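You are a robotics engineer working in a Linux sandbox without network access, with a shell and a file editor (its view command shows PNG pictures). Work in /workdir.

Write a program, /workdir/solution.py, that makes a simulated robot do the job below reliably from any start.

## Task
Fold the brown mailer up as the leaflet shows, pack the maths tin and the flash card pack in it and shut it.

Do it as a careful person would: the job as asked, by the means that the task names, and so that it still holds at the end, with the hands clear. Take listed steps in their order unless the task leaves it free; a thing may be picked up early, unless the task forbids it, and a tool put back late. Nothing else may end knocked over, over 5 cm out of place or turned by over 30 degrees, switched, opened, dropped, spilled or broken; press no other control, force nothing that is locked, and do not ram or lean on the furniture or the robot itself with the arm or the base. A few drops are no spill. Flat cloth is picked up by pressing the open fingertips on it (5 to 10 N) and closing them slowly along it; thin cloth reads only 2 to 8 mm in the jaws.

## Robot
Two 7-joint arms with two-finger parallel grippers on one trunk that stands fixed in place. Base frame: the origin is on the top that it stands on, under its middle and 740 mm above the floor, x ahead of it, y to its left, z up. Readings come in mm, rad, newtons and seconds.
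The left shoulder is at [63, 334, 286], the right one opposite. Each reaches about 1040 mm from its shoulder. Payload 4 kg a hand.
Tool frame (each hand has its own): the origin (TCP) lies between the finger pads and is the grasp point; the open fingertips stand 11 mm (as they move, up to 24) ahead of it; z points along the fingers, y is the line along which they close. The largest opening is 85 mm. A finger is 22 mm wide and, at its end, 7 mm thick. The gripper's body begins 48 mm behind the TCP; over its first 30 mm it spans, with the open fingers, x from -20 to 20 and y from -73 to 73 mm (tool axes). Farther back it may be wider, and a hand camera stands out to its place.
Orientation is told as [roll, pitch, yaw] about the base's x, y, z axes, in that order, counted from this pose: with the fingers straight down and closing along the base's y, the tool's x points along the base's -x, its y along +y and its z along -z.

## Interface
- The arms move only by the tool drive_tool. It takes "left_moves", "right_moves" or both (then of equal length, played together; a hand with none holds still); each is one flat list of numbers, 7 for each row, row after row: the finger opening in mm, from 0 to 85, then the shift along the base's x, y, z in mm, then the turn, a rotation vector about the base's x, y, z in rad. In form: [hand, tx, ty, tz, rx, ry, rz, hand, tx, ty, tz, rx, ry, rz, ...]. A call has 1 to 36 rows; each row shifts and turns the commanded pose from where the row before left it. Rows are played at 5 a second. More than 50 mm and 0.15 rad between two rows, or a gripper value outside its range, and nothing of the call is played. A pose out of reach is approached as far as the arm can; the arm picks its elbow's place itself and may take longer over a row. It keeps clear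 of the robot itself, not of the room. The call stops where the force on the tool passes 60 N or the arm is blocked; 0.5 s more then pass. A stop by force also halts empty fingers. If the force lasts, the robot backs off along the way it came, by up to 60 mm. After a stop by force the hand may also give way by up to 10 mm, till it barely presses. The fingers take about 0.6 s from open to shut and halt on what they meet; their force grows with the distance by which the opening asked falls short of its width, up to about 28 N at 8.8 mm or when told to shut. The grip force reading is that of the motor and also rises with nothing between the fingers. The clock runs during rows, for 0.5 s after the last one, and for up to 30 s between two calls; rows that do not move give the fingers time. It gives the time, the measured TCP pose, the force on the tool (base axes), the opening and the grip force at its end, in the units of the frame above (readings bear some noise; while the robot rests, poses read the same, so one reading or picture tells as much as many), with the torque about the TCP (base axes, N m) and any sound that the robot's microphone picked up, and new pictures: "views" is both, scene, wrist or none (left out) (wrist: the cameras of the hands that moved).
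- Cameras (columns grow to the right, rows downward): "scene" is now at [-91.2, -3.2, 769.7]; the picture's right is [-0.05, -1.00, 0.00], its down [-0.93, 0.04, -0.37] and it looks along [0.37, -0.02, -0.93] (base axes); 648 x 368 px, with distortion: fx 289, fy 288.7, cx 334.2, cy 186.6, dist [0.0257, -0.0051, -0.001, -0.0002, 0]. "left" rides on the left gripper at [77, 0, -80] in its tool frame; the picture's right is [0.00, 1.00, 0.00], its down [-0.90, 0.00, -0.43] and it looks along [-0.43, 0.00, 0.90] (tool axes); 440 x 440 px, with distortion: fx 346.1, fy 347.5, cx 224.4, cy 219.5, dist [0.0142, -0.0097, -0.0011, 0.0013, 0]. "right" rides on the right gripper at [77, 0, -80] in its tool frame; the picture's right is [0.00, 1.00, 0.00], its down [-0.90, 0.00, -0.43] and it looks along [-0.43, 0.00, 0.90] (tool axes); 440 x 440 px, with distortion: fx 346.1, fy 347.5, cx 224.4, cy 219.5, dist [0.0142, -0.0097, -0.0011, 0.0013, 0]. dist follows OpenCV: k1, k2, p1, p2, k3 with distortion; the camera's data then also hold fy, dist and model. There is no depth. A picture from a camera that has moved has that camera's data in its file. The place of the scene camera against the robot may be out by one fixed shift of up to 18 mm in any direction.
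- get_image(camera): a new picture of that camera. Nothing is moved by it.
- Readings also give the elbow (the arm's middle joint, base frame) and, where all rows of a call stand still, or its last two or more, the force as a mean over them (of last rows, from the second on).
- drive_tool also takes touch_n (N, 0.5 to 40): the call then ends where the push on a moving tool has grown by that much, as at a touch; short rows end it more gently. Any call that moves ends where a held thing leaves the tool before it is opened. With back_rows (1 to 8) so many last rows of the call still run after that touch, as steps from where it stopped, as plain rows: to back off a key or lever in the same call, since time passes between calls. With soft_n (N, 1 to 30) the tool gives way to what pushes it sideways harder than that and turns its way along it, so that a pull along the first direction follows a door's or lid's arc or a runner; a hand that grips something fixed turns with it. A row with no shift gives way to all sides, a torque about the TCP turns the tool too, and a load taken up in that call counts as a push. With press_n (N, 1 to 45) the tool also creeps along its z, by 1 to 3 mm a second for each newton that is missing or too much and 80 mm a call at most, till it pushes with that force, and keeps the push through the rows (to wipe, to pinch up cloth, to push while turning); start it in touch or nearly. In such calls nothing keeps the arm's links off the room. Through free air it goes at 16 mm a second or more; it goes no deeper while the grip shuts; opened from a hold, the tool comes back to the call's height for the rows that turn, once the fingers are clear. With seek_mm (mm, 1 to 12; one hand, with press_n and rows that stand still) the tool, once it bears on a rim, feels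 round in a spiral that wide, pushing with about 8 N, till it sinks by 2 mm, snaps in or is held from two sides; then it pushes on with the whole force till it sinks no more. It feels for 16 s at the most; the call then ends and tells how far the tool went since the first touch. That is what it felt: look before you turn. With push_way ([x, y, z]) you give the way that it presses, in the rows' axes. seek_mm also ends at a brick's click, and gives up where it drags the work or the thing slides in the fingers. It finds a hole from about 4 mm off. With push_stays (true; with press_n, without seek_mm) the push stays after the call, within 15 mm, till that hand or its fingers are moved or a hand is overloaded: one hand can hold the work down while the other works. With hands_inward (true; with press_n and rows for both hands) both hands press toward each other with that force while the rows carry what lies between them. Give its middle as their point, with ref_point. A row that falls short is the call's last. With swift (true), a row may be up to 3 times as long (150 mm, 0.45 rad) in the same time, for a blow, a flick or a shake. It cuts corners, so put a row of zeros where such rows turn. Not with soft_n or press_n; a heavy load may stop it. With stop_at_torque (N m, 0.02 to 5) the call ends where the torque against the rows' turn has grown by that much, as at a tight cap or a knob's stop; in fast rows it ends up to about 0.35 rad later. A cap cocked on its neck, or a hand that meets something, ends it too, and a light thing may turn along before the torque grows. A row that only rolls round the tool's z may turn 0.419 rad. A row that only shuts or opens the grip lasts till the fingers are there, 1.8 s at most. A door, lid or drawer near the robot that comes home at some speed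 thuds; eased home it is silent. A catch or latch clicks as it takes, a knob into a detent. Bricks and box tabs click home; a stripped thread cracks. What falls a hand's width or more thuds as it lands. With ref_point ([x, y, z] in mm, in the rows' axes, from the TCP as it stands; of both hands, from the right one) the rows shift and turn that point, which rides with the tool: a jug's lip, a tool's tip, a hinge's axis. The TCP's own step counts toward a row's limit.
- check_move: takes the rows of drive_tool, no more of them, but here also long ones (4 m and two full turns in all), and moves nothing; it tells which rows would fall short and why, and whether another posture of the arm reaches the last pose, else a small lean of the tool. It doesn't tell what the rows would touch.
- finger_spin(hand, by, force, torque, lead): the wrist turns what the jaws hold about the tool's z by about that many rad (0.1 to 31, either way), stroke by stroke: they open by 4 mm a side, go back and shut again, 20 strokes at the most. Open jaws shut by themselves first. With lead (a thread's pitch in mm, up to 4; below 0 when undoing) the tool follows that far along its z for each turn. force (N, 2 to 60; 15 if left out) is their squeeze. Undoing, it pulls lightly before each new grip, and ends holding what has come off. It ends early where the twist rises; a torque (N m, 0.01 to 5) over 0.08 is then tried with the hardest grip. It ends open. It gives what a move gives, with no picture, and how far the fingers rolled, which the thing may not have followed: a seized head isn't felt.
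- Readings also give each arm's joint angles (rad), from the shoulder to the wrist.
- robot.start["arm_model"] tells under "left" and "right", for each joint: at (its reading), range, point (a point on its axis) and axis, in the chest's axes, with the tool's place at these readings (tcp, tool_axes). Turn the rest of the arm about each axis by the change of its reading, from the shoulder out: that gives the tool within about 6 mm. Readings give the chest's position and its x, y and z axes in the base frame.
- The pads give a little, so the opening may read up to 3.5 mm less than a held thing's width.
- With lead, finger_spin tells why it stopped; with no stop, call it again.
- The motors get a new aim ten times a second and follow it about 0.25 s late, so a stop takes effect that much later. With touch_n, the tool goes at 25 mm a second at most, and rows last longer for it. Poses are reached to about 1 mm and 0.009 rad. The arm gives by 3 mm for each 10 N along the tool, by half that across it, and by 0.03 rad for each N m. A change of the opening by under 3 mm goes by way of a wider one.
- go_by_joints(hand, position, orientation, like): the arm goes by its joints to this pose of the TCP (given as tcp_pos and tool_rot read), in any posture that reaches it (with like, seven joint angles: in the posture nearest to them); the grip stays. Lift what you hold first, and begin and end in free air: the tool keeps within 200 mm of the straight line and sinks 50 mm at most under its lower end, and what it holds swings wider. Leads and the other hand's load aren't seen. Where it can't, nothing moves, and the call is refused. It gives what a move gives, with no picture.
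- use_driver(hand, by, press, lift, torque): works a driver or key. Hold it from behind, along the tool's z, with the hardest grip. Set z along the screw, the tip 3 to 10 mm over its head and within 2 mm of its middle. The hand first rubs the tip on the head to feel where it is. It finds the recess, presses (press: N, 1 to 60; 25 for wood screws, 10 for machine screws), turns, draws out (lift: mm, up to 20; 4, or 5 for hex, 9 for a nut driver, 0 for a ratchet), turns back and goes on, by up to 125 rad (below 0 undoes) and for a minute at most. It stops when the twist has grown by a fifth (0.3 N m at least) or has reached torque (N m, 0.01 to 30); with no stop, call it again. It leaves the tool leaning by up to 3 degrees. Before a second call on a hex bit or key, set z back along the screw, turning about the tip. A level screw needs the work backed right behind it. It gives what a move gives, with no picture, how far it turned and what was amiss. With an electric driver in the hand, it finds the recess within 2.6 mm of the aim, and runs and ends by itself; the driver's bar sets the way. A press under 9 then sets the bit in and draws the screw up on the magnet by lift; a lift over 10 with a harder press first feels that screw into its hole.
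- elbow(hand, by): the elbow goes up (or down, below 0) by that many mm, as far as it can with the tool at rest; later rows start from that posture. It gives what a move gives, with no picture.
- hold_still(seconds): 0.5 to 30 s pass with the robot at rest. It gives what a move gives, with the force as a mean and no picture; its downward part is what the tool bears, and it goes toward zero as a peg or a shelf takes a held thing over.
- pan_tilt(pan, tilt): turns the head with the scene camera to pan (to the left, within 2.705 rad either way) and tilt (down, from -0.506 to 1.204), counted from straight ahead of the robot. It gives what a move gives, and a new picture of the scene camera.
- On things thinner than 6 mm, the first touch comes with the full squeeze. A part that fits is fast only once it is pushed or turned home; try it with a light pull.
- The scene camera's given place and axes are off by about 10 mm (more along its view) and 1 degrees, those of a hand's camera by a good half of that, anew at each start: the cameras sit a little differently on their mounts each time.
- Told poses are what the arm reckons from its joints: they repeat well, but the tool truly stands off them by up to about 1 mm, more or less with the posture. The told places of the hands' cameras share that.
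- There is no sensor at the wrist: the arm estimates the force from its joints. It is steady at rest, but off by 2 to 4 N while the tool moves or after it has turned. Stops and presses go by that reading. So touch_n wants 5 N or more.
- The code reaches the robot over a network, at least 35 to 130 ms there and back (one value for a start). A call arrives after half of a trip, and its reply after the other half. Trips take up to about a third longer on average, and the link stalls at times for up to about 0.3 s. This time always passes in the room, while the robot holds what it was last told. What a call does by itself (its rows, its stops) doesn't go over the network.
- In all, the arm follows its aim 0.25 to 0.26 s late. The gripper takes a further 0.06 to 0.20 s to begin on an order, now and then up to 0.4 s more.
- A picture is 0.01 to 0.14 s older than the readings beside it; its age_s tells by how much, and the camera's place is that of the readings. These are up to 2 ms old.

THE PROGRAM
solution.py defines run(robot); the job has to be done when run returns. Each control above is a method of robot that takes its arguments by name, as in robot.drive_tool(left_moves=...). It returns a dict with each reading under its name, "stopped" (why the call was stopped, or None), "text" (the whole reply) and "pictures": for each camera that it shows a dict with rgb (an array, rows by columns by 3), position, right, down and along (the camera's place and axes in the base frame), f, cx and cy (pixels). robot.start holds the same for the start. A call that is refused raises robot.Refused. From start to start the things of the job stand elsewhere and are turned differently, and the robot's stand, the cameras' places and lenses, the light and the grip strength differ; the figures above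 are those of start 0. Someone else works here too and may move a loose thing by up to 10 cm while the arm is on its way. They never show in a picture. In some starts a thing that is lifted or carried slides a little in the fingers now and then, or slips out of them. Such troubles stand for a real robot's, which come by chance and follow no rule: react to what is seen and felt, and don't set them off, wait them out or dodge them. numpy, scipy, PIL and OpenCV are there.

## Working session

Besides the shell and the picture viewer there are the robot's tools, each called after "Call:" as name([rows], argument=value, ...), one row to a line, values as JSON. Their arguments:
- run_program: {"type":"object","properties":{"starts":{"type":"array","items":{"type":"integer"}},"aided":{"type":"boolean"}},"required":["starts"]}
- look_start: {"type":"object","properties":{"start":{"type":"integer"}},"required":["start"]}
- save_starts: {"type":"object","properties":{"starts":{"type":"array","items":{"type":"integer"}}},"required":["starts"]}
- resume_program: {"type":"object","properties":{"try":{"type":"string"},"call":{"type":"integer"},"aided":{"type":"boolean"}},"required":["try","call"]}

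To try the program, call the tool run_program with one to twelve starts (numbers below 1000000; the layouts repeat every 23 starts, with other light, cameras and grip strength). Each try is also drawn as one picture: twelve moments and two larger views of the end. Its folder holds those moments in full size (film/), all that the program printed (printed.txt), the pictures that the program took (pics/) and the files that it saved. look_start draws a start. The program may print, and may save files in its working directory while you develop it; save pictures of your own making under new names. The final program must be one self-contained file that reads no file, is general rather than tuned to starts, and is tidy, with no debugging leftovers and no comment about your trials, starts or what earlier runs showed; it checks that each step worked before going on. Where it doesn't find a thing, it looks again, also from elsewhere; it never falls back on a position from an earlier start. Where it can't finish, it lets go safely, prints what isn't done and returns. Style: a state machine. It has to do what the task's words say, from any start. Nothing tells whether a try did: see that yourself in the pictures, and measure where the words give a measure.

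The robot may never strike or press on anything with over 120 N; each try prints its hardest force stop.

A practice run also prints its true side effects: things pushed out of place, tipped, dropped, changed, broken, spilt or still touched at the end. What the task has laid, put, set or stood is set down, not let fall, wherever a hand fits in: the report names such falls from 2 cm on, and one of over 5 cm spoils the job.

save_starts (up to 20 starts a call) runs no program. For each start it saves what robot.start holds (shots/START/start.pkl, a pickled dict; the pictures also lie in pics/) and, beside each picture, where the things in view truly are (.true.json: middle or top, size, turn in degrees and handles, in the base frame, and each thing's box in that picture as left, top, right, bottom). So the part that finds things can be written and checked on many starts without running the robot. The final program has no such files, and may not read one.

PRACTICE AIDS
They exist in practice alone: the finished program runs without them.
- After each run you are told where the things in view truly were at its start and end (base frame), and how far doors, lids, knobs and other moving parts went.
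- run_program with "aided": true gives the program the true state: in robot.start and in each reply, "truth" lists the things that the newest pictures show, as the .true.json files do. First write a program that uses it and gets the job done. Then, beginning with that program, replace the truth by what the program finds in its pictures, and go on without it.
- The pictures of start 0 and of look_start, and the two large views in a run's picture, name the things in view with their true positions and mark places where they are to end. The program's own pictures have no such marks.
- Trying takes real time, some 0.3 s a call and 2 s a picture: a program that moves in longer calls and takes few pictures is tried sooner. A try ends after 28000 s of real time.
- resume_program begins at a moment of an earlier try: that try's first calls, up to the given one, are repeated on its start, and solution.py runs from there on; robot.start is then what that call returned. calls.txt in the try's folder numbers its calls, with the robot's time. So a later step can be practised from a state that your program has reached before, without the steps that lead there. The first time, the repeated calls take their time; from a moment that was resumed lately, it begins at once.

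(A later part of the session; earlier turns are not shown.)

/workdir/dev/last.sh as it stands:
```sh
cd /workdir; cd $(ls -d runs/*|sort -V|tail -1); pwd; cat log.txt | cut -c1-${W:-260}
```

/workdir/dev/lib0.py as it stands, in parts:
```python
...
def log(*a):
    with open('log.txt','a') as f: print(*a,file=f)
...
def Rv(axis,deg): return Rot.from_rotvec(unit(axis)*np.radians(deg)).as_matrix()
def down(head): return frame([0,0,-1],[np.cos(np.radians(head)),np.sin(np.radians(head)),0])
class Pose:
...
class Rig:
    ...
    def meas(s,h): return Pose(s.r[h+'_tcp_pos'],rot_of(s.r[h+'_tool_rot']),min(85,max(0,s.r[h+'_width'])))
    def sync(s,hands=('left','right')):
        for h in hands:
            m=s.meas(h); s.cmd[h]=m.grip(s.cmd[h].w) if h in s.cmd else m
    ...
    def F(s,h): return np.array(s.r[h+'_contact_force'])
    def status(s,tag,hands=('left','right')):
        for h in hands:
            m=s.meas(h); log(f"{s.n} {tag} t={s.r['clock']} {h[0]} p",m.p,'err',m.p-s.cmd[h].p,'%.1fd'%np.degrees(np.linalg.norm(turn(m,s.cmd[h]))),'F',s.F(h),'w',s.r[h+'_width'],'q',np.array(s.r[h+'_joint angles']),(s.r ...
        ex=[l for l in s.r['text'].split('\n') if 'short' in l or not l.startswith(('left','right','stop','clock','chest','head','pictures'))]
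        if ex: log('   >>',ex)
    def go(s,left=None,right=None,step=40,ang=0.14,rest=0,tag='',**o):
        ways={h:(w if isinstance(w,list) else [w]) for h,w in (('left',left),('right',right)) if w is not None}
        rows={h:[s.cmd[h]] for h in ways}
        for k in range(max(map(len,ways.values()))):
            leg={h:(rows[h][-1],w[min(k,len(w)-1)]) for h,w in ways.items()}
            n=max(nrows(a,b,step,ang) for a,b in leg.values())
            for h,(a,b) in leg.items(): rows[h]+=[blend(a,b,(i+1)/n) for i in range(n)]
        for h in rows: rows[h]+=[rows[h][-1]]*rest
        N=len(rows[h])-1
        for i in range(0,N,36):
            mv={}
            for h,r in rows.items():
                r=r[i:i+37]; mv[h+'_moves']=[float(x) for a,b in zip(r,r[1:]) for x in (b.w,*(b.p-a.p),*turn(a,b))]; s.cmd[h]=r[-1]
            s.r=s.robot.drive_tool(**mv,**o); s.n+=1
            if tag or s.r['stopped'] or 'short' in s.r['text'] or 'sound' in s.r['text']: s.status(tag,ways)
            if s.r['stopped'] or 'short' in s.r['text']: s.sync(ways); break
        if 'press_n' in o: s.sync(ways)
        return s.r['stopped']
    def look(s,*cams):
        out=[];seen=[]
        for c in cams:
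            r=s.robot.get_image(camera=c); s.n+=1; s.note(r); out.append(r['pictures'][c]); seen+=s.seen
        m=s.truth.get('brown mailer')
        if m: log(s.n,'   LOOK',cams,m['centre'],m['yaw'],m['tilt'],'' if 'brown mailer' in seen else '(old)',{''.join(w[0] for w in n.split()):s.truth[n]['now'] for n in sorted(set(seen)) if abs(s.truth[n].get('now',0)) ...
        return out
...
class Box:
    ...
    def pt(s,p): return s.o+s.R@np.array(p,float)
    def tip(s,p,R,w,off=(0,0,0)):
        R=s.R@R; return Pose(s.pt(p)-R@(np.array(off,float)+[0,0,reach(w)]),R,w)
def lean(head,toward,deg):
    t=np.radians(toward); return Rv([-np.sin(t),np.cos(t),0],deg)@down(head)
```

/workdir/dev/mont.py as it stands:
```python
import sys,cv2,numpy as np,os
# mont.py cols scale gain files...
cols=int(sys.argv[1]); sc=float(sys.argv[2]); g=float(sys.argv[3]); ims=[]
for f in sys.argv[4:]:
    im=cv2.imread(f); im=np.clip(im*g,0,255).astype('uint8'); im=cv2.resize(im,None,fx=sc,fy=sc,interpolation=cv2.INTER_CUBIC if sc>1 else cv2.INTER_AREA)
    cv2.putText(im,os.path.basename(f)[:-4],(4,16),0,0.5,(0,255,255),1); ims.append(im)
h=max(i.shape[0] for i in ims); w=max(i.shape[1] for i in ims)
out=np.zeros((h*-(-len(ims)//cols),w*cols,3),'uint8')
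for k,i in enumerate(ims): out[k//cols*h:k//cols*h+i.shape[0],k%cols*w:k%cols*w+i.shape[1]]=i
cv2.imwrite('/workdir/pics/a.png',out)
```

View /workdir/pics/a.png

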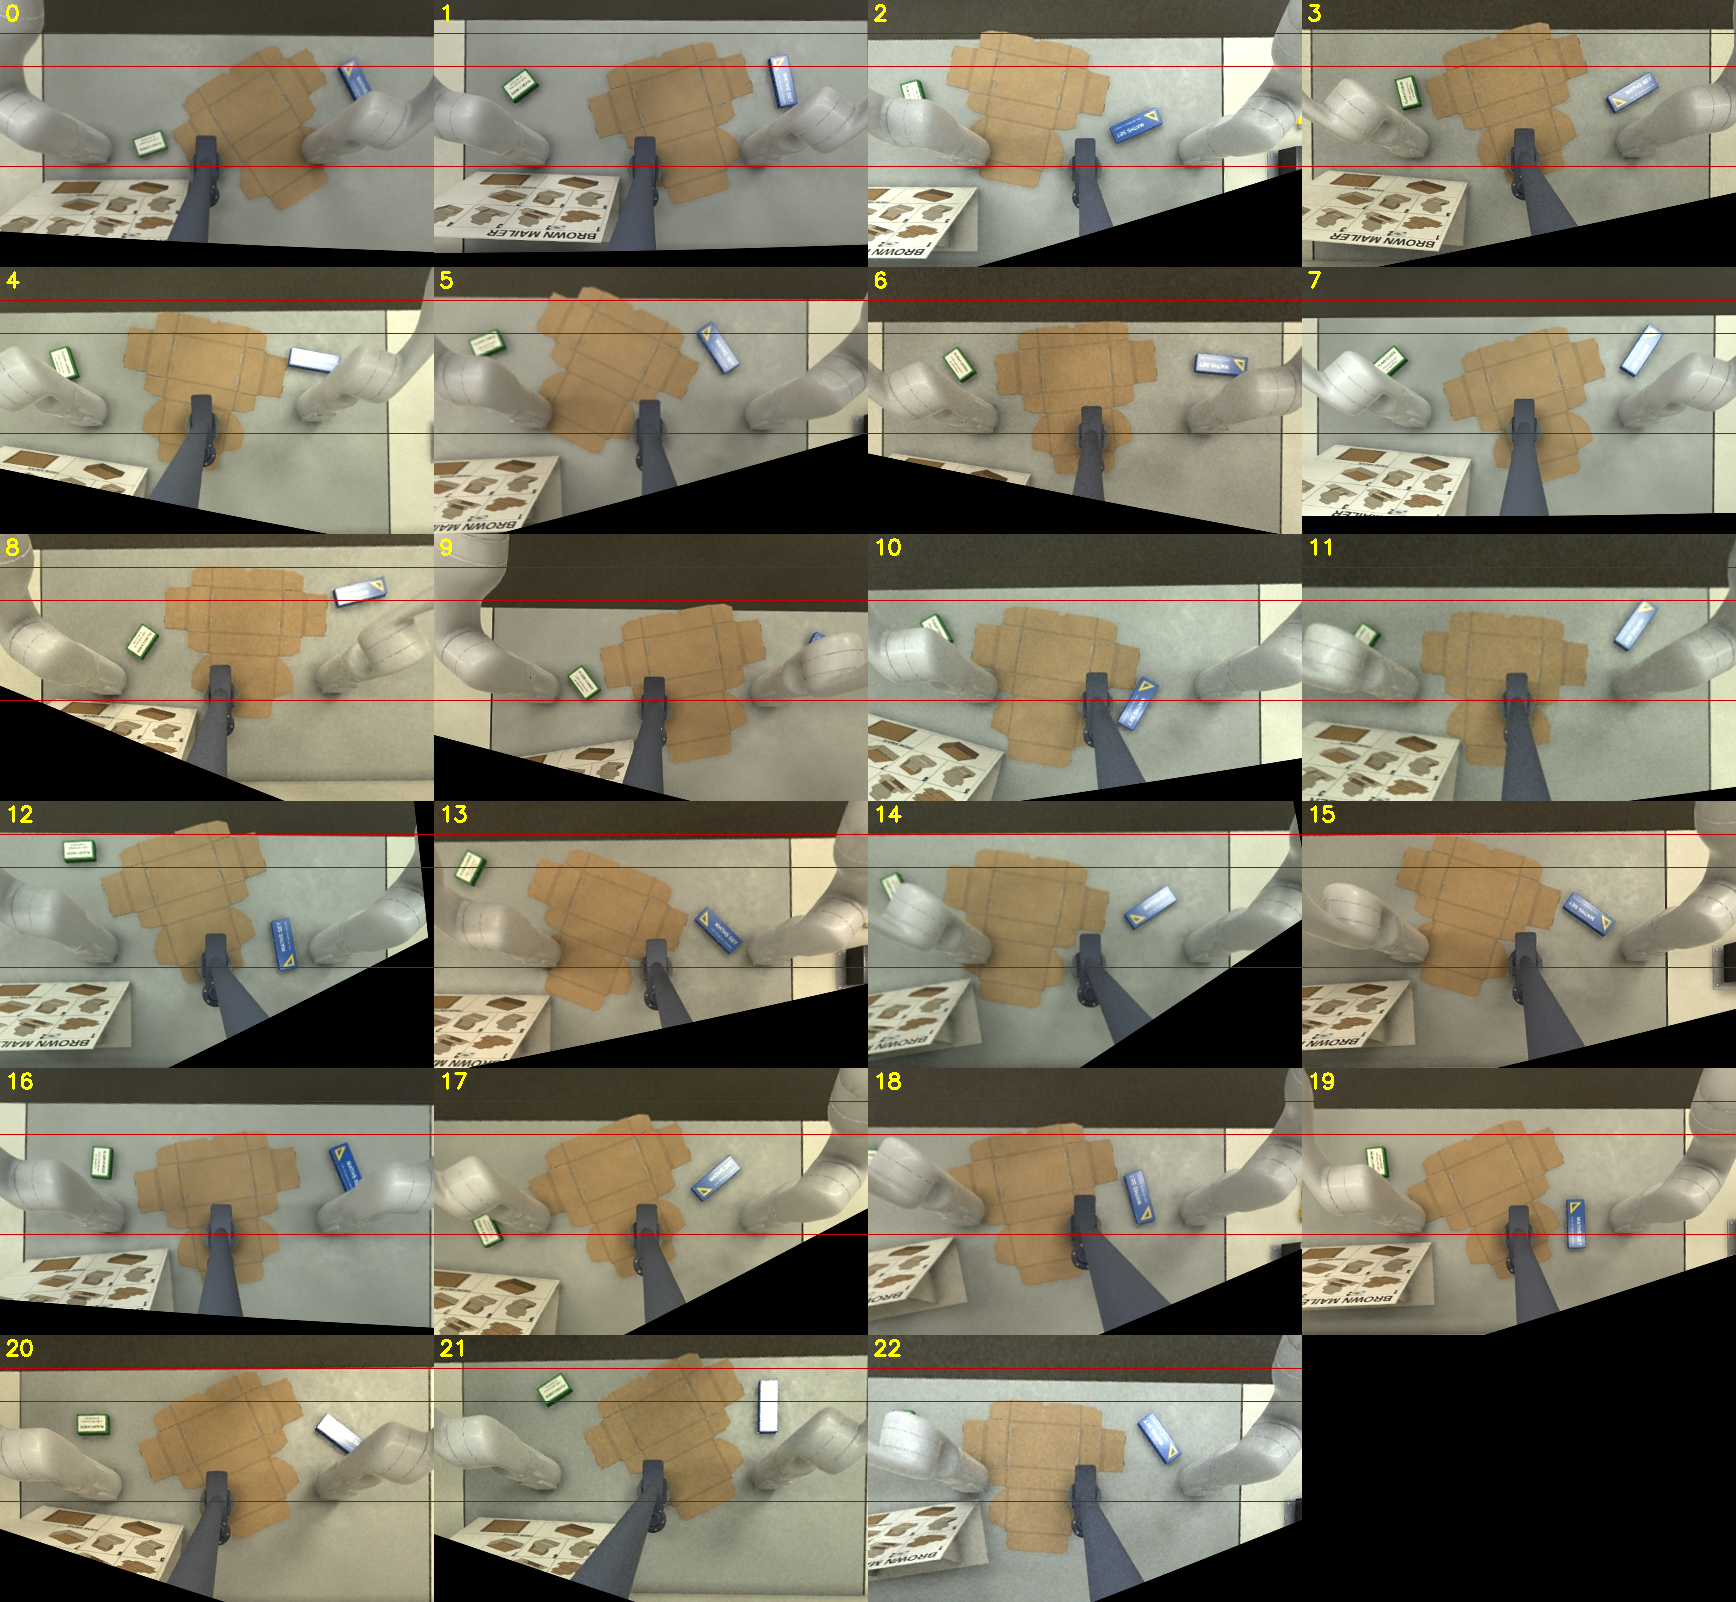

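```bash
cd /workdir; cat > dev/lib1.py <<'EOF'
X,Y,Z=np.eye(3)
def cs(a): return np.cos(np.radians(a)),np.sin(np.radians(a))
def swing(P,point,axis,deg):
    R=Rv(axis,deg); return Pose(point+R@(P.p-point),R@P.R,P.w)
def show(g,tag,cams=('scene',)):
    g.look(*cams)
    log('   ',tag,*[f"{h[0]} err {g.meas(h).p-g.cmd[h].p} F {g.F(h)} w {g.r[h+'_width']}" for h in ('left','right')])
def scoop(g,B,hand,v0):
    w=60
    def P(f,u,z,yaw,roll,ln,d=0):
        R=Rv(Z,yaw)@Rv(Y,ln)@Rv(X,roll)@down(0)
        return B.tip([66.5+u,v0+f*33.5,z],R,w,(-11,-f*33.5,-d))
    go=lambda way,**k:g.go(**{hand:way},**k)
    go([P(1,72,80,4,-1,0),P(1,72,30,4,-1,0),P(1,72,5,4,-1,0)]); go([P(1,68,-.5,4,-1,0),P(1,58,-.5,4,-1,0)],step=3,rest=1)
    go([P(1,57.5,8,4,6,0),P(1,57.5,8,0,6,0),P(-1,57.5,8,-4,6,0,7)],step=2,ang=.03)
    go([P(-1,r*cs(a)[0],r*cs(a)[1],-4 if a<20 else 0,6 if a<20 else 0,ln,7) for a,ln,r in ((12,15,58),(17,30,59),(25,35,60),(35,35,60))],step=3,ang=.06)
    arc=lambda a,r:P(1,r*cs(a)[0],r*cs(a)[1]+1.5,0,0,35)
    go([arc(a,52) for a in (30,45,60,75,90,100,80,60,45,35)]+[arc(30,90),arc(50,150)],step=12)
def pinch(B,th=90,w=0,v=70,z=33):
    return swing(B.tip([66.5,v,z],down(-90),w),B.pt([66.5,0,1.5]),B.R@Y,90-th)
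def tilt(B,P,s,deg): return swing(P,B.pt([0,-s*200,0]),B.R@X,s*deg)
def between(A,B,n): return [Box(*(A.o+(B.o-A.o)*t)[:2],A.yaw+(B.yaw-A.yaw)*t) for t in np.arange(1,n+1)/n]
EOF
cat dev/lib0.py dev/lib1.py > solution.py; cat >> solution.py <<'EOF'
def run(robot):
    g=Rig(robot); B=Box(171,13.6,10)
    g.go(left=[Pose([400,250,300],down(-90),85),Pose([400,200,200],down(0),60)],right=[Pose([400,-200,300],down(90),85),Pose([300,-120,200],down(0),0)])
    H=lambda z:B.tip([25,-75,z],lean(0,-70,12),0)
    g.go(right=[H(100),H(10)]); g.go(right=H(-6),step=4,rest=2,tag='hold')
    scoop(g,B,'left',55); show(g,'scooped')
    g.go(left=[pinch(B,65,70,z=100),pinch(B,65,70),pinch(B,75,30),pinch(B,90,15),pinch(B,90,0)],step=20,rest=3,tag='pinch')
    g.go(right=[H(100),Pose([400,-250,200],down(-30),0)]); show(g,'pinched')
    C=Box(250,30,60)
    g.go(left=[pinch(b) for b in between(B,C,6)],step=15,ang=.08); show(g,'moved'); B=C
    T=lambda u,v,z,ln:B.tip([u,v,z],lean(-110,-110,ln),0)
    g.go(left=tilt(B,pinch(B,70),-1,12),right=T(-185,-200,60,40),ang=.08); show(g,'tilt',('scene','right'))
    g.go(right=[T(-185,-180,10,40),T(-185,-80,10,40)],step=15); show(g,'under')
    A=lambda a,r,ln:T(-66.5-r*cs(a)[0],-75,r*cs(a)[1],ln)
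    for a,r,ln,th in ((15,115,40,100),(30,108,45,100),(50,98,50,100),(70,88,50,95),(90,78,50,75),(110,68,45,55),(130,58,35,45),(140,55,30,45),(110,68,30,50),(80,70,30,70),(55,80,40,85)):
        g.go(left=pinch(B,th),right=A(a,r,ln),step=12,ang=.1); show(g,a)
    g.go(right=T(-115,-200,65,40)); show(g,'free')
EOF
```

```text
(no output)
```

Call:
run_program(starts=[16], aided=true)

```text
start 16: the program ran to its end; ended at 61 s after 43 calls; force stops 0; side effects: none; picture: runs/016_start16/film.png
truly, at the start (base frame, mm): brown mailer middle [171.0, 14.0, 2.0], turned 100.0 degrees; maths tin middle [202.0, -367.0, 9.0], turned -158.0 degrees; brown mailer inside top [167.0, 13.0, 3.0], turned 100.0 degrees; flash card pack middle [217.0, 353.0, 9.0], turned 176.0 degrees; brown mailer left front ear middle [290.0, -103.0, 2.0], turned to -0.0 degrees (shut 90.0, open 0.0); brown mailer left inner wall middle [207.0, -192.0, 2.0], turned to 0.0 degrees (shut 90.0, open 0.0); brown mailer left wall top middle [201.0, -159.0, 2.0], turned to 0.0 degrees (shut 90.0, open 0.0); brown mailer front wall middle [268.0, 30.0, 2.0], turned to 0.0 degrees (shut 90.0, open 0.0); brown mailer left outer wall middle [195.0, -124.0, 2.0], turned to 0.0 degrees (shut 90.0, open 0.0); brown mailer right front ear middle [244.0, 163.0, 2.0], turned to -0.0 degrees (shut 90.0, open 0.0); brown mailer right outer wall middle [147.0, 152.0, 2.0], turned to 0.0 degrees (shut 90.0, open 0.0); brown mailer right wall top middle [141.0, 186.0, 2.0], turned to 0.0 degrees (shut 90.0, open 0.0); brown mailer left back ear middle [99.0, -136.0, 2.0], turned to 0.0 degrees (shut 90.0, open 0.0); brown mailer right inner wall middle [136.0, 220.0, 2.0], turned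 to 0.0 degrees (shut 90.0, open 0.0)
truly, at the end (base frame, mm): brown mailer middle [162.0, 16.0, 2.0], turned 102.0 degrees; maths tin middle [202.0, -367.0, 9.0], turned -158.0 degrees; brown mailer inside top [158.0, 15.0, 3.0], turned 102.0 degrees; flash card pack middle [217.0, 353.0, 9.0], turned 176.0 degrees; brown mailer right front ear middle [229.0, 168.0, 2.0], turned to 0.0 degrees (shut 90.0, open 0.0); brown mailer front wall middle [258.0, 36.0, 2.0], turned to 0.1 degrees (shut 90.0, open 0.0); brown mailer right outer wall middle [133.0, 153.0, 2.0], turned to 0.0 degrees (shut 90.0, open 0.0); brown mailer right wall top middle [126.0, 187.0, 2.0], turned to -0.0 degrees (shut 90.0, open 0.0); brown mailer left front ear middle [285.0, -96.0, 2.0], turned to 0.0 degrees (shut 90.0, open 0.0); brown mailer right inner wall middle [119.0, 221.0, 2.0], turned to -0.0 degrees (shut 90.0, open 0.0); brown mailer left inner wall middle [206.0, -189.0, 2.0], turned to 0.1 degrees (shut 90.0, open 0.0); brown mailer right back ear middle [40.0, 128.0, 2.0], turned to 0.0 degrees (shut 90.0, open 0.0); brown mailer left wall top middle [199.0, -155.0, 2.0], turned to -0.1 degrees (shut 90.0, open 0.0); brown mailer back wall middle [66.0, -4.0, 2.0], turned to -0.0 degrees (shut 90.0, open 0.0); brown mailer left outer wall middle [191.0, -121.0, 2.0], turned to -0.0 degrees (shut 90.0, open 0.0); brown mailer left back ear middle [96.0, -136.0, 2.0], turned to 0.0 degrees (shut 90.0, open 0.0)
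truly, parts that move: brown mailer left front ear turns from 90 (shut) to 0 (open) degrees: -0 at the start, -0 to -0 on the way, 0 at the end; brown mailer left inner wall turns from 90 (shut) to 0 (open) degrees: 0 at the start, 0 to 0.1 on the way, 0.1 at the end; brown mailer left wall top turns from 90 (shut) to 0 (open) degrees: 0 at the start, -0.1 to 0 on the way, -0.1 at the end; brown mailer front wall turns from 90 (shut) to 0 (open) degrees: 0 at the start, 0 to 0.5 on the way, 0.1 at the end; brown mailer left outer wall turns from 90 (shut) to 0 (open) degrees: 0 at the start, 0 to 0.1 on the way, -0 at the end; brown mailer right front ear turns from 90 (shut) to 0 (open) degrees: -0 at the start, -0 to -0 on the way, 0 at the end; brown mailer right outer wall turns from 90 (shut) to 0 (open) degrees: 0 at the start, 0 to 0 on the way, 0 at the end; brown mailer right wall top turns from 90 (shut) to 0 (open) degrees: 0 at the start, 0 to 0 on the way, -0 at the end
```

```bash
W=220 . /workdir/dev/last.sh; python3 /workdir/dev/mont.py 4 0.7 1.4 pics/*scene.png
```

```text
/workdir/runs/016_start16
3 hold t=9.6 r p [211.3 -60.1  27.1] err [0.2 0.1 9.8] 0.4d F [ 4.6 -3.3 26.2] w 0.0 q [ 0.6  0.6 -0.3  2.4 -0.   0.1 -0.7] 
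9    LOOK ('scene',) [167.0, 11.0, 2.0] 102.0 0  {}
    scooped l err [-0.2 -0.4  1.1] F [ 2.7 -3.6 -1. ] w 60.5 r err [-0.5 -0.2  9.7] F [ 0.9 -2.1 28.8] w 0.0
10 pinch t=32.8 l p [223.4  94.5  57.3] err [-0.9  0.4  0.5] 0.2d F [ 2.9 -2.3  0.5] w 0.0 q [ 0.7  0.5 -0.4  2.3  0.5  0.4 -0.1] 
12    LOOK ('scene',) [168.0, 11.0, 2.0] 102.0 0  {}
    pinched l err [-0.9  0.4  0.5] F [ 2.7 -2.2  0.7] w 0.0 r err [0.6 0.8 0.7] F [6.3 2.4 2.7] w 0.0
14    LOOK ('scene',) [168.0, 11.0, 2.0] 102.0 0  {}
    moved l err [-1.1  0.4  0.2] F [ 2.7 -2.2  0.2] w 0.0 r err [0.6 0.7 0.7] F [7.2 0.8 3.2] w 0.0
17    LOOK ('scene', 'right') [168.0, 11.0, 2.0] 102.0 0  {}
    tilt l err [  1.8 -15.  -12.1] F [ 3.2 -0.9 -0.3] w 0.0 r err [ 0.8 -0.2  0.5] F [5.5 0.4 3.3] w 0.0
19    LOOK ('scene',) [162.0, 16.0, 2.0] 102.0 0  {}
    under l err [  1.9 -15.  -12.1] F [ 2.9 -1.  -0.3] w 0.0 r err [ 1.1 -0.5  0.1] F [4.7 1.  6.8] w 0.0
21    LOOK ('scene',) [162.0, 16.0, 2.0] 102.0 0  {}
    15 l err [  1.8 -14.8 -11.6] F [ 2.  -3.3 -0.3] w 0.0 r err [ 1.6 -0.5  0.5] F [6.  0.2 3.6] w 0.0
23    LOOK ('scene',) [162.0, 16.0, 2.0] 102.0 0  {}
    30 l err [  1.3 -14.7 -11.4] F [ 2.  -3.3 -0.7] w 0.0 r err [ 1.3 -0.1  0.5] F [6.3 0.  4.5] w 0.0
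25    LOOK ('scene',) [162.0, 16.0, 2.0] 102.0 0  {}
    50 l err [  1.3 -14.7 -11.4] F [ 2.1 -3.5 -0.5] w 0.0 r err [ 1.5 -0.6  0.4] F [5.4 1.6 3. ] w 0.0
27    LOOK ('scene',) [162.0, 16.0, 2.0] 102.0 0  {}
    70 l err [  1.2 -15.1 -11.8] F [ 3.7 -2.7  0.5] w 0.0 r err [1.6 0.5 0.1] F [4.8 2.3 3.6] w 0.0
29    LOOK ('scene',) [162.0, 16.0, 2.0] 102.0 0  {}
    90 l err [  2.4 -15.5 -11.1] F [ 3.7 -1.7  0. ] w 0.0 r err [ 1.4  0.2 -0.3] F [5.9 0.6 5. ] w 0.0
31    LOOK ('scene',) [162.0, 16.0, 2.0] 102.0 0  {}
    110 l err [  2.  -15.4 -10.5] F [ 2.1 -1.7  0.9] w 0.0 r err [ 1.7 -0.5  0.8] F [3.6 1.3 5.2] w 0.0
33    LOOK ('scene',) [162.0, 16.0, 2.0] 102.0 0  {}
    130 l err [  1.8 -15.7 -11.5] F [ 2.2 -2.9 -0.1] w 0.0 r err [ 2.1 -0.7  0.3] F [3.8 1.8 4.1] w 0.0
35    LOOK ('scene',) [162.0, 16.0, 2.0] 102.0 0  {}
    140 l err [  2.2 -15.7 -11.2] F [ 2.2 -3.4 -0.2] w 0.0 r err [ 2.1 -0.7 -0.2] F [6.3 1.4 3.3] w 0.0
37    LOOK ('scene',) [162.0, 16.0, 2.0] 102.0 0  {}
    110 l err [  2.2 -15.  -11.1] F [ 2.6 -2.1  0.3] w 0.0 r err [ 2.  -0.1  0.4] F [4.  1.8 3.6] w 0.0
39    LOOK ('scene',) [162.0, 16.0, 2.0] 102.0 0  {}
    80 l err [  1.9 -14.9 -11.2] F [ 3.2 -2.5 -1. ] w 0.0 r err [ 1.9 -0.4  0.2] F [6.3 2.8 2.5] w 0.0
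41    LOOK ('scene',) [162.0, 16.0, 2.0] 102.0 0  {}
    55 l err [  2.1 -14.8 -11.4] F [ 3.2 -2.8 -0.5] w 0.0 r err [ 2.2 -0.2  0.7] F [5.4 2.  4.1] w 0.0
43    LOOK ('scene',) [162.0, 16.0, 2.0] 102.0 0  {}
    free l err [  2.1 -14.7 -11.4] F [ 3.2 -2.7 -0.6] w 0.0 r err [ 2.  -0.9  0.4] F [5.5 0.1 4.4] w 0.0
```

```bash
cd /workdir/runs/016_start16; ls; sed -n 10,20p calls.txt | cut -c1-600
```

```text
calls.txt
film
film.png
log.txt
pics
printed.txt
solution.py
10 32.8 s drive_tool
11 36.1 s drive_tool
12 36.1 s get_image
13 39.1 s drive_tool
14 39.1 s get_image
15 42.5 s drive_tool
16 42.5 s get_image
17 42.6 s get_image
18 45.3 s drive_tool
19 45.4 s get_image
20 47.1 s drive_tool
```

```bash
cd /workdir; python3 - <<'E'
s=open('dev/lib0.py').read()
s=s.replace("""        N=len(rows[h])-1
""","""        N=len(rows[h])-1
        for h,r in rows.items():
            d=min(np.linalg.norm(P.p-P.R[:,2]*309.5-[63,334 if h=='left' else -334,286]) for P in r)
            if d<248: log('   !! wrist near shoulder',h,round(d))
""")
s=s.replace("""            if tag or s.r['stopped'] or 'short' in s.r['text'] or 'sound' in s.r['text']: s.status(tag,ways)
            if s.r['stopped'] or 'short' in s.r['text']: s.sync(ways); break""","""            ex=[l for l in s.r['text'].split('\\n') if not l.startswith(('left_','right_','clock','chest','head','pictures'))]
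            if tag or s.r['stopped']: s.status(tag,ways)
            if ex and ex!=getattr(s,'ex',0): log(s.n,'   >>',ex)
            s.ex=ex
            if s.r['stopped'] or 'short' in s.r['text']: s.sync(ways); break""")
s=s.replace("""        ex=[l for l in s.r['text'].split('\\n') if 'short' in l or not l.startswith(('left','right','stop','clock','chest','head','pictures'))]
        if ex: log('   >>',ex)
""","")
open('dev/lib0.py','w').write(s)
s=open('dev/lib1.py').read()
s=s.replace("def scoop(g,B,hand,v0):","def scoop(g,B,hand,v0,m=-1):").replace("""        R=Rv(Z,yaw)@Rv(Y,ln)@Rv(X,roll)@down(0)
""","""        R=Rv(Z,m*yaw)@Rv(Y,ln)@Rv(X,m*roll)@down(0); f*=m
""").replace("v=70,z=33","v=50,z=33")
open('dev/lib1.py','w').write(s)
r=open('solution.py').read(); r=r[r.index('def run'):]
r=r.replace("Pose([300,-120,200],down(0),0)","Pose([300,-200,250],down(0),0),Pose([300,-120,200],down(-70),0)").replace("B.tip([25,-75,z],lean(0,-70,12),0)","B.tip([10,-20,z],lean(-90,-90,12),0)").replace("'left',55","'left',25").replace("Box(250,30,60)","Box(265,10,55)").replace("pinch(B,70),-1,12","pinch(B,90),-1,12")
r=r.replace("show(g,'pinched')","show(g,'pinched')\n    if g.truth['front wall']['now']<30 and 'front wall' in g.seen: return")
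open('dev/exp.py','w').write(r)
E
cat dev/lib0.py dev/lib1.py dev/exp.py > solution.py
```

```text
(no output)
```

Call:
run_program(starts=[16], aided=true)

```text
start 16: the program ran to its end; ended at 60 s after 43 calls; force stops 1, the hardest at 65 N; side effects: kit box front is still touched; picture: runs/017_start16/film.png
truly, at the start (base frame, mm): brown mailer middle [171.0, 14.0, 2.0], turned 100.0 degrees; maths tin middle [202.0, -367.0, 9.0], turned -158.0 degrees; brown mailer inside top [167.0, 13.0, 3.0], turned 100.0 degrees; flash card pack middle [217.0, 353.0, 9.0], turned 176.0 degrees; brown mailer left front ear middle [290.0, -103.0, 2.0], turned to -0.0 degrees (shut 90.0, open 0.0); brown mailer left inner wall middle [207.0, -192.0, 2.0], turned to 0.0 degrees (shut 90.0, open 0.0); brown mailer left wall top middle [201.0, -159.0, 2.0], turned to 0.0 degrees (shut 90.0, open 0.0); brown mailer front wall middle [268.0, 30.0, 2.0], turned to 0.0 degrees (shut 90.0, open 0.0); brown mailer left outer wall middle [195.0, -124.0, 2.0], turned to 0.0 degrees (shut 90.0, open 0.0); brown mailer right front ear middle [244.0, 163.0, 2.0], turned to -0.0 degrees (shut 90.0, open 0.0); brown mailer right outer wall middle [147.0, 152.0, 2.0], turned to 0.0 degrees (shut 90.0, open 0.0); brown mailer right wall top middle [141.0, 186.0, 2.0], turned to 0.0 degrees (shut 90.0, open 0.0); brown mailer left back ear middle [99.0, -136.0, 2.0], turned to 0.0 degrees (shut 90.0, open 0.0); brown mailer right inner wall middle [136.0, 220.0, 2.0], turned to 0.0 degrees (shut 90.0, open 0.0)
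truly, at the end (base frame, mm): brown mailer middle [268.0, 0.0, 40.0], turned 145.0 degrees; maths tin middle [202.0, -367.0, 9.0], turned -158.0 degrees; brown mailer inside top [266.0, -3.0, 42.0], turned 145.0 degrees; flash card pack middle [217.0, 353.0, 9.0], turned 176.0 degrees; brown mailer front wall middle [307.0, 54.0, 49.0], turned to 101.6 degrees (shut 90.0, open 0.0); brown mailer right front ear middle [199.0, 133.0, 61.0], turned to -5.9 degrees (shut 90.0, open 0.0); brown mailer left back ear middle [326.0, -152.0, 35.0], turned to 1.2 degrees (shut 90.0, open 0.0); brown mailer right outer wall middle [154.0, 80.0, 53.0], turned to -0.7 degrees (shut 90.0, open 0.0); brown mailer left lid wing middle [254.0, -220.0, 26.0], turned to 36.0 degrees (shut 90.0, open 0.0); brown mailer left inner wall middle [438.0, -120.0, 20.0], turned to -0.0 degrees (shut 90.0, open 0.0); brown mailer left wall top middle [410.0, -101.0, 23.0], turned to -0.0 degrees (shut 90.0, open 0.0); brown mailer left outer wall middle [382.0, -81.0, 26.0], turned to 0.3 degrees (shut 90.0, open 0.0); brown mailer right wall top middle [126.0, 100.0, 56.0], turned to 1.1 degrees (shut 90.0, open 0.0); brown mailer back wall middle [216.0, -75.0, 47.0], turned to -44.5 degrees (shut 90.0, open 0.0); brown mailer right inner wall middle [98.0, 120.0, 60.0], turned to 1.1 degrees (shut 90.0, open 0.0); brown mailer right back ear middle [107.0, 3.0, 61.0], turned to 1.0 degrees (shut 90.0, open 0.0)
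truly, parts that move: brown mailer left front ear turns from 90 (shut) to 0 (open) degrees: -0 at the start, -19.3 to -0 on the way, -19.3 at the end; brown mailer left inner wall turns from 90 (shut) to 0 (open) degrees: 0 at the start, 0 to 0 on the way, -0 at the end; brown mailer left wall top turns from 90 (shut) to 0 (open) degrees: 0 at the start, 0 to 0 on the way, -0 at the end; brown mailer front wall turns from 90 (shut) to 0 (open) degrees: 0 at the start, 0 to 145.5 on the way, 101.6 at the end; brown mailer left outer wall turns from 90 (shut) to 0 (open) degrees: 0 at the start, -0.9 to 3.5 on the way, 0.3 at the end; brown mailer right front ear turns from 90 (shut) to 0 (open) degrees: -0 at the start, -19.3 to 0.1 on the way, -5.9 at the end; brown mailer right outer wall turns from 90 (shut) to 0 (open) degrees: 0 at the start, -1.5 to 1.9 on the way, -0.7 at the end; brown mailer right wall top turns from 90 (shut) to 0 (open) degrees: 0 at the start, 0 to 5.2 on the way, 1.1 at the end
```

```bash
W=200 . /workdir/dev/last.sh; python3 /workdir/dev/mont.py 4 0.7 1.4 pics/*scene.png
```

```text
/workdir/runs/017_start16
1    >> ["left joints allow a turn about the tool's z of: [4.712, -4.014]", "right joints allow a turn about the tool's z of: [1.047, -6.283]"]
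2    >> ["right joints allow a turn about the tool's z of: [1.92, -6.283]"]
3 hold t=11.1 r p [185.3  -9.7  28.5] err [ 0.1 -0.5 11.2] 0.4d F [ 1.8 -3.  34.4] w 0.0 q [ 0.9  0.6 -0.2  2.4  0.   0.  -2.5] 
3    >> ["right joints allow a turn about the tool's z of: [2.094, -6.283]"]
4    >> ["left joints allow a turn about the tool's z of: [5.236, -3.316]"]
6    >> ["left joints allow a turn about the tool's z of: [5.411, -3.142]"]
7    >> ["left joints allow a turn about the tool's z of: [4.887, -3.142]"]
9    LOOK ('scene',) [171.0, 14.0, 2.0] 100.0 0  {'fw': 45.3}
    scooped l err [-0.1 -0.7  1.6] F [ 1.8 -3.5 -0.6] w 60.5 r err [-0.2 -0.3 11.2] F [ 1.2 -2.8 35.2] w 0.0
10 pinch t=34.5 l p [227.8  74.3  57.5] err [-0.  -0.1  0.7] 0.3d F [ 3.6 -1.4  0.3] w 3.2 q [ 0.6  0.6 -0.6  2.3  0.7  0.5 -0.3] 
10    >> ["left joints allow a turn about the tool's z of: [4.014, -4.712]"]
11  t=35.9 r p [187.3 -21.6 100.4] err [-212.7  228.4  -99.6] 50.3d F [ 4.5 -0.4 -1.5] w 0.0 q [ 0.8  0.4 -0.4  2.2  0.1  0.5 -2.5] stopped in row 5 (left hand): the force on the tool passed its limit
11    >> ["right joints allow a turn about the tool's z of: [1.745, -6.283]", 'stops so far: 1, the hardest at 65 N', 'stopped in row 5 (left hand): the force on the tool passed its limit at 65 N (the
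12    LOOK ('scene',) [177.0, -7.0, 23.0] 101.0 8  {'bw': 3.1, 'fw': 81.6, 'rbe': 2.7, 'riw': 1.3, 'row': 1.5, 'rwt': 1.6}
    pinched l err [  5.4 -14.1  23.6] F [ 2.1 -0.2  4.3] w 2.7 r err [0. 0. 0.] F [ 4.5 -0.4 -1.5] w 0.0
13    >> ["left joints allow a turn about the tool's z of: [4.712, -4.014]", 'stops so far: 1, the hardest at 65 N']
14    LOOK ('scene',) [274.0, -9.0, 21.0] 145.0 8  {'bw': 3.4, 'fw': 81.6, 'l': 2.1, 'rbe': 2.9, 'riw': 1.3, 'rlw': 3.7, 'row': 1.5, 'rwt': 1.4}
    moved l err [  5.5 -14.6  23.3] F [ 2.6 -1.8  0.3] w 2.7 r err [-0.4 -0.5  0.4] F [6.1 0.2 2.9] w 0.0
15    >> ["left joints allow a turn about the tool's z of: [4.887, -4.189]", "right joints allow a turn about the tool's z of: [3.665, -5.411]", 'stops so far: 1, the hardest at 65 N']
17    LOOK ('scene', 'right') [271.0, -5.0, 60.0] 146.0 18  {'bw': 2.9, 'fw': 79.0, 'llw': -1.4, 'riw': 4.7, 'row': 1.9, 'rwt': 5.2}
    tilt l err [  5.  -14.   23.9] F [ 3.5 -0.5  0.9] w 2.7 r err [-0.7 -1.4  0.1] F [5.8 0.  3. ] w 0.0
18    >> ["right joints allow a turn about the tool's z of: [3.491, -5.585]", 'stops so far: 1, the hardest at 65 N']
19    LOOK ('scene',) [264.0, 0.0, 63.0] 142.0 16  {'bw': 4.6, 'fw': 84.7, 'llw': 8.0, 'l': 3.1, 'riw': 1.6, 'row': 1.6, 'rwt': 1.6}
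    under l err [ 4.3 -9.8 22.3] F [ 1.   5.5 -1.6] w 4.1 r err [-0.6 -2.2 -0.3] F [ 6.1 -4.1  4.4] w 0.0
20    >> ["left joints allow a turn about the tool's z of: [4.712, -3.665]", "right joints allow a turn about the tool's z of: [3.316, -5.585]", 'stops so far: 1, the hardest at 65 N']
21    LOOK ('scene',) [267.0, -7.0, 40.0] 141.0 11  {'bw': 4.9, 'fw': 107.6, 'llw': 40.7, 'l': 1.1, 'rbe': 1.2, 'riw': 1.3, 'row': 0.6, 'rwt': 1.2}
    15 l err [  4.7 -14.2  24.1] F [ 0.3 -1.2  0.5] w 3.5 r err [-0.3 -1.1 -0.5] F [6.5 0.1 2.7] w 0.0
22    >> ["left joints allow a turn about the tool's z of: [4.712, -3.665]", "right joints allow a turn about the tool's z of: [3.665, -5.585]", 'stops so far: 1, the hardest at 65 N']
23    LOOK ('scene',) [271.0, -4.0, 46.0] 143.0 16  {'bw': 4.9, 'fw': 112.9, 'llw': 40.6, 'l': 0.6, 'rbe': 1.2, 'riw': 1.3, 'row': 0.6, 'rwt': 1.2}
    30 l err [  5.9 -12.3  24.1] F [ 1.   0.5 -0.2] w 3.2 r err [-0.9 -1.2  0.6] F [ 6.2 -1.4  4.5] w 0.0
24    >> ["left joints allow a turn about the tool's z of: [4.712, -3.665]", "right joints allow a turn about the tool's z of: [3.491, -5.585]", 'stops so far: 1, the hardest at 65 N']
25    LOOK ('scene',) [277.0, 7.0, 53.0] 146.0 23  {'bw': 2.0, 'fw': 122.4, 'lbe': -1.9, 'llw': 37.3, 'l': -4.3, 'rbe': 1.2, 'riw': 1.3, 'row': 0.5, 'rwt': 1.2}
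    50 l err [ 6.7 -6.1 22.2] F [ 2.8  6.8 -2.8] w 3.2 r err [-1.8 -4.1  1.1] F [ 4.9 -7.4  5.5] w 0.0
26    >> ["left joints allow a turn about the tool's z of: [4.712, -3.84]", "right joints allow a turn about the tool's z of: [2.967, -5.585]", 'stops so far: 1, the hardest at 65 N']
27    LOOK ('scene',) [280.0, 23.0, 54.0] 148.0 31  {'bw': -1.8, 'fw': 128.1, 'lbe': 4.6, 'llw': 41.9, 'l': -7.9, 'rbe': 1.2, 'riw': 1.3, 'row': 0.4, 'rwt': 1.2}
    70 l err [ 4.3  3.1 17.9] F [  3.6  18.1 -10.4] w 3.5 r err [-2.3 -8.4  3.5] F [  3.2 -20.6  12.8] w 0.0
28    >> ["left joints allow a turn about the tool's z of: [4.538, -4.189]", "right joints allow a turn about the tool's z of: [2.793, -5.585]", 'stops so far: 1, the hardest at 65 N']
29    LOOK ('scene',) [285.0, 41.0, 56.0] 149.0 42  {'bw': -13.0, 'fw': 133.0, 'lbe': 8.7, 'llw': 53.9, 'l': -9.8, 'rbe': 1.2, 'riw': 1.2, 'rwt': 1.2}
    90 l err [-1.   4.4 19.1] F [ -0.6  26.8 -10.9] w 10.5 r err [  2.1 -11.2   4. ] F [  7.  -27.6  19.5] w 0.0
30    >> ["left joints allow a turn about the tool's z of: [4.189, -4.538]", "right joints allow a turn about the tool's z of: [2.793, -5.585]", 'stops so far: 1, the hardest at 65 N']
31    LOOK ('scene',) [303.0, 46.0, 86.0] 142.0 86  {'bw': -109.5, 'fw': 138.8, 'lbe': -1.4, 'lfe': -5.1, 'llw': 59.4, 'low': -0.9, 'l': 32.4, 'rbe': 1.2, 'rfe': -5.1, 'row': -1.5, 'rwt': 1.2}
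    110 l err [  4.9 -10.1  22.5] F [ 1.2  4.5 -5.4] w 2.7 r err [-0.4 -2.   2.1] F [ 5.6 -5.3 10.3] w 0.0
32    >> ["left joints allow a turn about the tool's z of: [4.014, -4.538]", "right joints allow a turn about the tool's z of: [2.618, -5.585]", 'stops so far: 1, the hardest at 65 N']
33    LOOK ('scene',) [305.0, 56.0, 86.0] 139.0 98  {'bw': -128.0, 'fw': 140.3, 'lbe': -3.9, 'llw': 63.6, 'low': 2.2, 'l': 31.9, 'rbe': 1.1, 'row': -1.1, 'rwt': 1.1}
    130 l err [  1.8 -10.4  22.5] F [-1.2  7.3 -5.3] w 3.2 r err [ 1.6 -3.3  1.8] F [ 9.4 -6.7  9.2] w 0.0
34    >> ["left joints allow a turn about the tool's z of: [4.014, -4.538]", "right joints allow a turn about the tool's z of: [2.618, -5.76]", 'stops so far: 1, the hardest at 65 N']
35    LOOK ('scene',) [305.0, 59.0, 85.0] 138.0 100  {'bw': -134.4, 'fw': 142.4, 'lbe': -2.3, 'llw': 69.4, 'low': 3.5, 'l': 35.5, 'rbe': 1.1, 'row': -0.8, 'rwt': 1.1}
    140 l err [ 0.9 -8.4 22.3] F [-2.9 11.3 -6.2] w 3.2 r err [ 2.4 -5.2  1.5] F [  9.1 -11.9   9.1] w 0.0
37    LOOK ('scene',) [303.0, 54.0, 89.0] 137.0 96  {'bw': -114.8, 'fw': 143.6, 'lbe': -4.0, 'llw': 68.6, 'low': 1.6, 'l': 21.1, 'rbe': 1.1, 'row': -0.8, 'rwt': 1.1}
    110 l err [  4.1 -10.2  23.7] F [-0.3  7.3 -2.1] w 4.3 r err [-1.  -3.5 -0.3] F [ 7.6 -7.9  3.4] w 0.0
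38    >> ["left joints allow a turn about the tool's z of: [4.363, -4.189]", "right joints allow a turn about the tool's z of: [2.618, -5.934]", 'stops so far: 1, the hardest at 65 N']
39    LOOK ('scene',) [291.0, 38.0, 86.0] 138.0 79  {'bw': -91.0, 'fw': 145.5, 'lbe': -6.4, 'lfe': -19.3, 'llw': 69.2, 'low': 1.0, 'l': 18.7, 'rbe': 1.1, 'rfe': -19.3, 'row': -0.7, 'rwt': 1.1}
    80 l err [ 4.1 -9.9 23.7] F [ 1.6  8.1 -1.5] w 4.9 r err [-1.2 -3.8 -0.2] F [ 6.4 -8.   3.4] w 0.0
40    >> ["left joints allow a turn about the tool's z of: [4.538, -4.189]", "right joints allow a turn about the tool's z of: [2.967, -5.76]", 'stops so far: 1, the hardest at 65 N']
41    LOOK ('scene',) [281.0, 21.0, 75.0] 141.0 58  {'bw': -62.2, 'fw': 140.8, 'lbe': -2.9, 'llw': 60.5, 'low': 0.9, 'l': 14.7, 'rbe': 1.1, 'rfe': -13.5, 'riw': 1.2, 'row': -0.7, 'rwt': 1.1}
    55 l err [  4.2 -11.7  23.5] F [ 2.2  1.6 -0.7] w 4.1 r err [-0.2 -1.7  0.3] F [ 7.2 -1.   4.9] w 0.0
42    >> ["right joints allow a turn about the tool's z of: [3.316, -5.411]", 'stops so far: 1, the hardest at 65 N']
43    LOOK ('scene',) [268.0, 0.0, 40.0] 145.0 19  {'bw': -44.5, 'fw': 101.6, 'lbe': 1.2, 'llw': 36.0, 'low': 0.3, 'rbe': 1.0, 'rfe': -5.9, 'riw': 1.1, 'row': -0.7, 'rwt': 1.1}
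    free l err [  5.8 -13.7  23.7] F [ 4.  -2.5 -0.4] w 2.7 r err [-1.1 -0.9 -0.1] F [4.7 1.1 4.4] w 0.0
```

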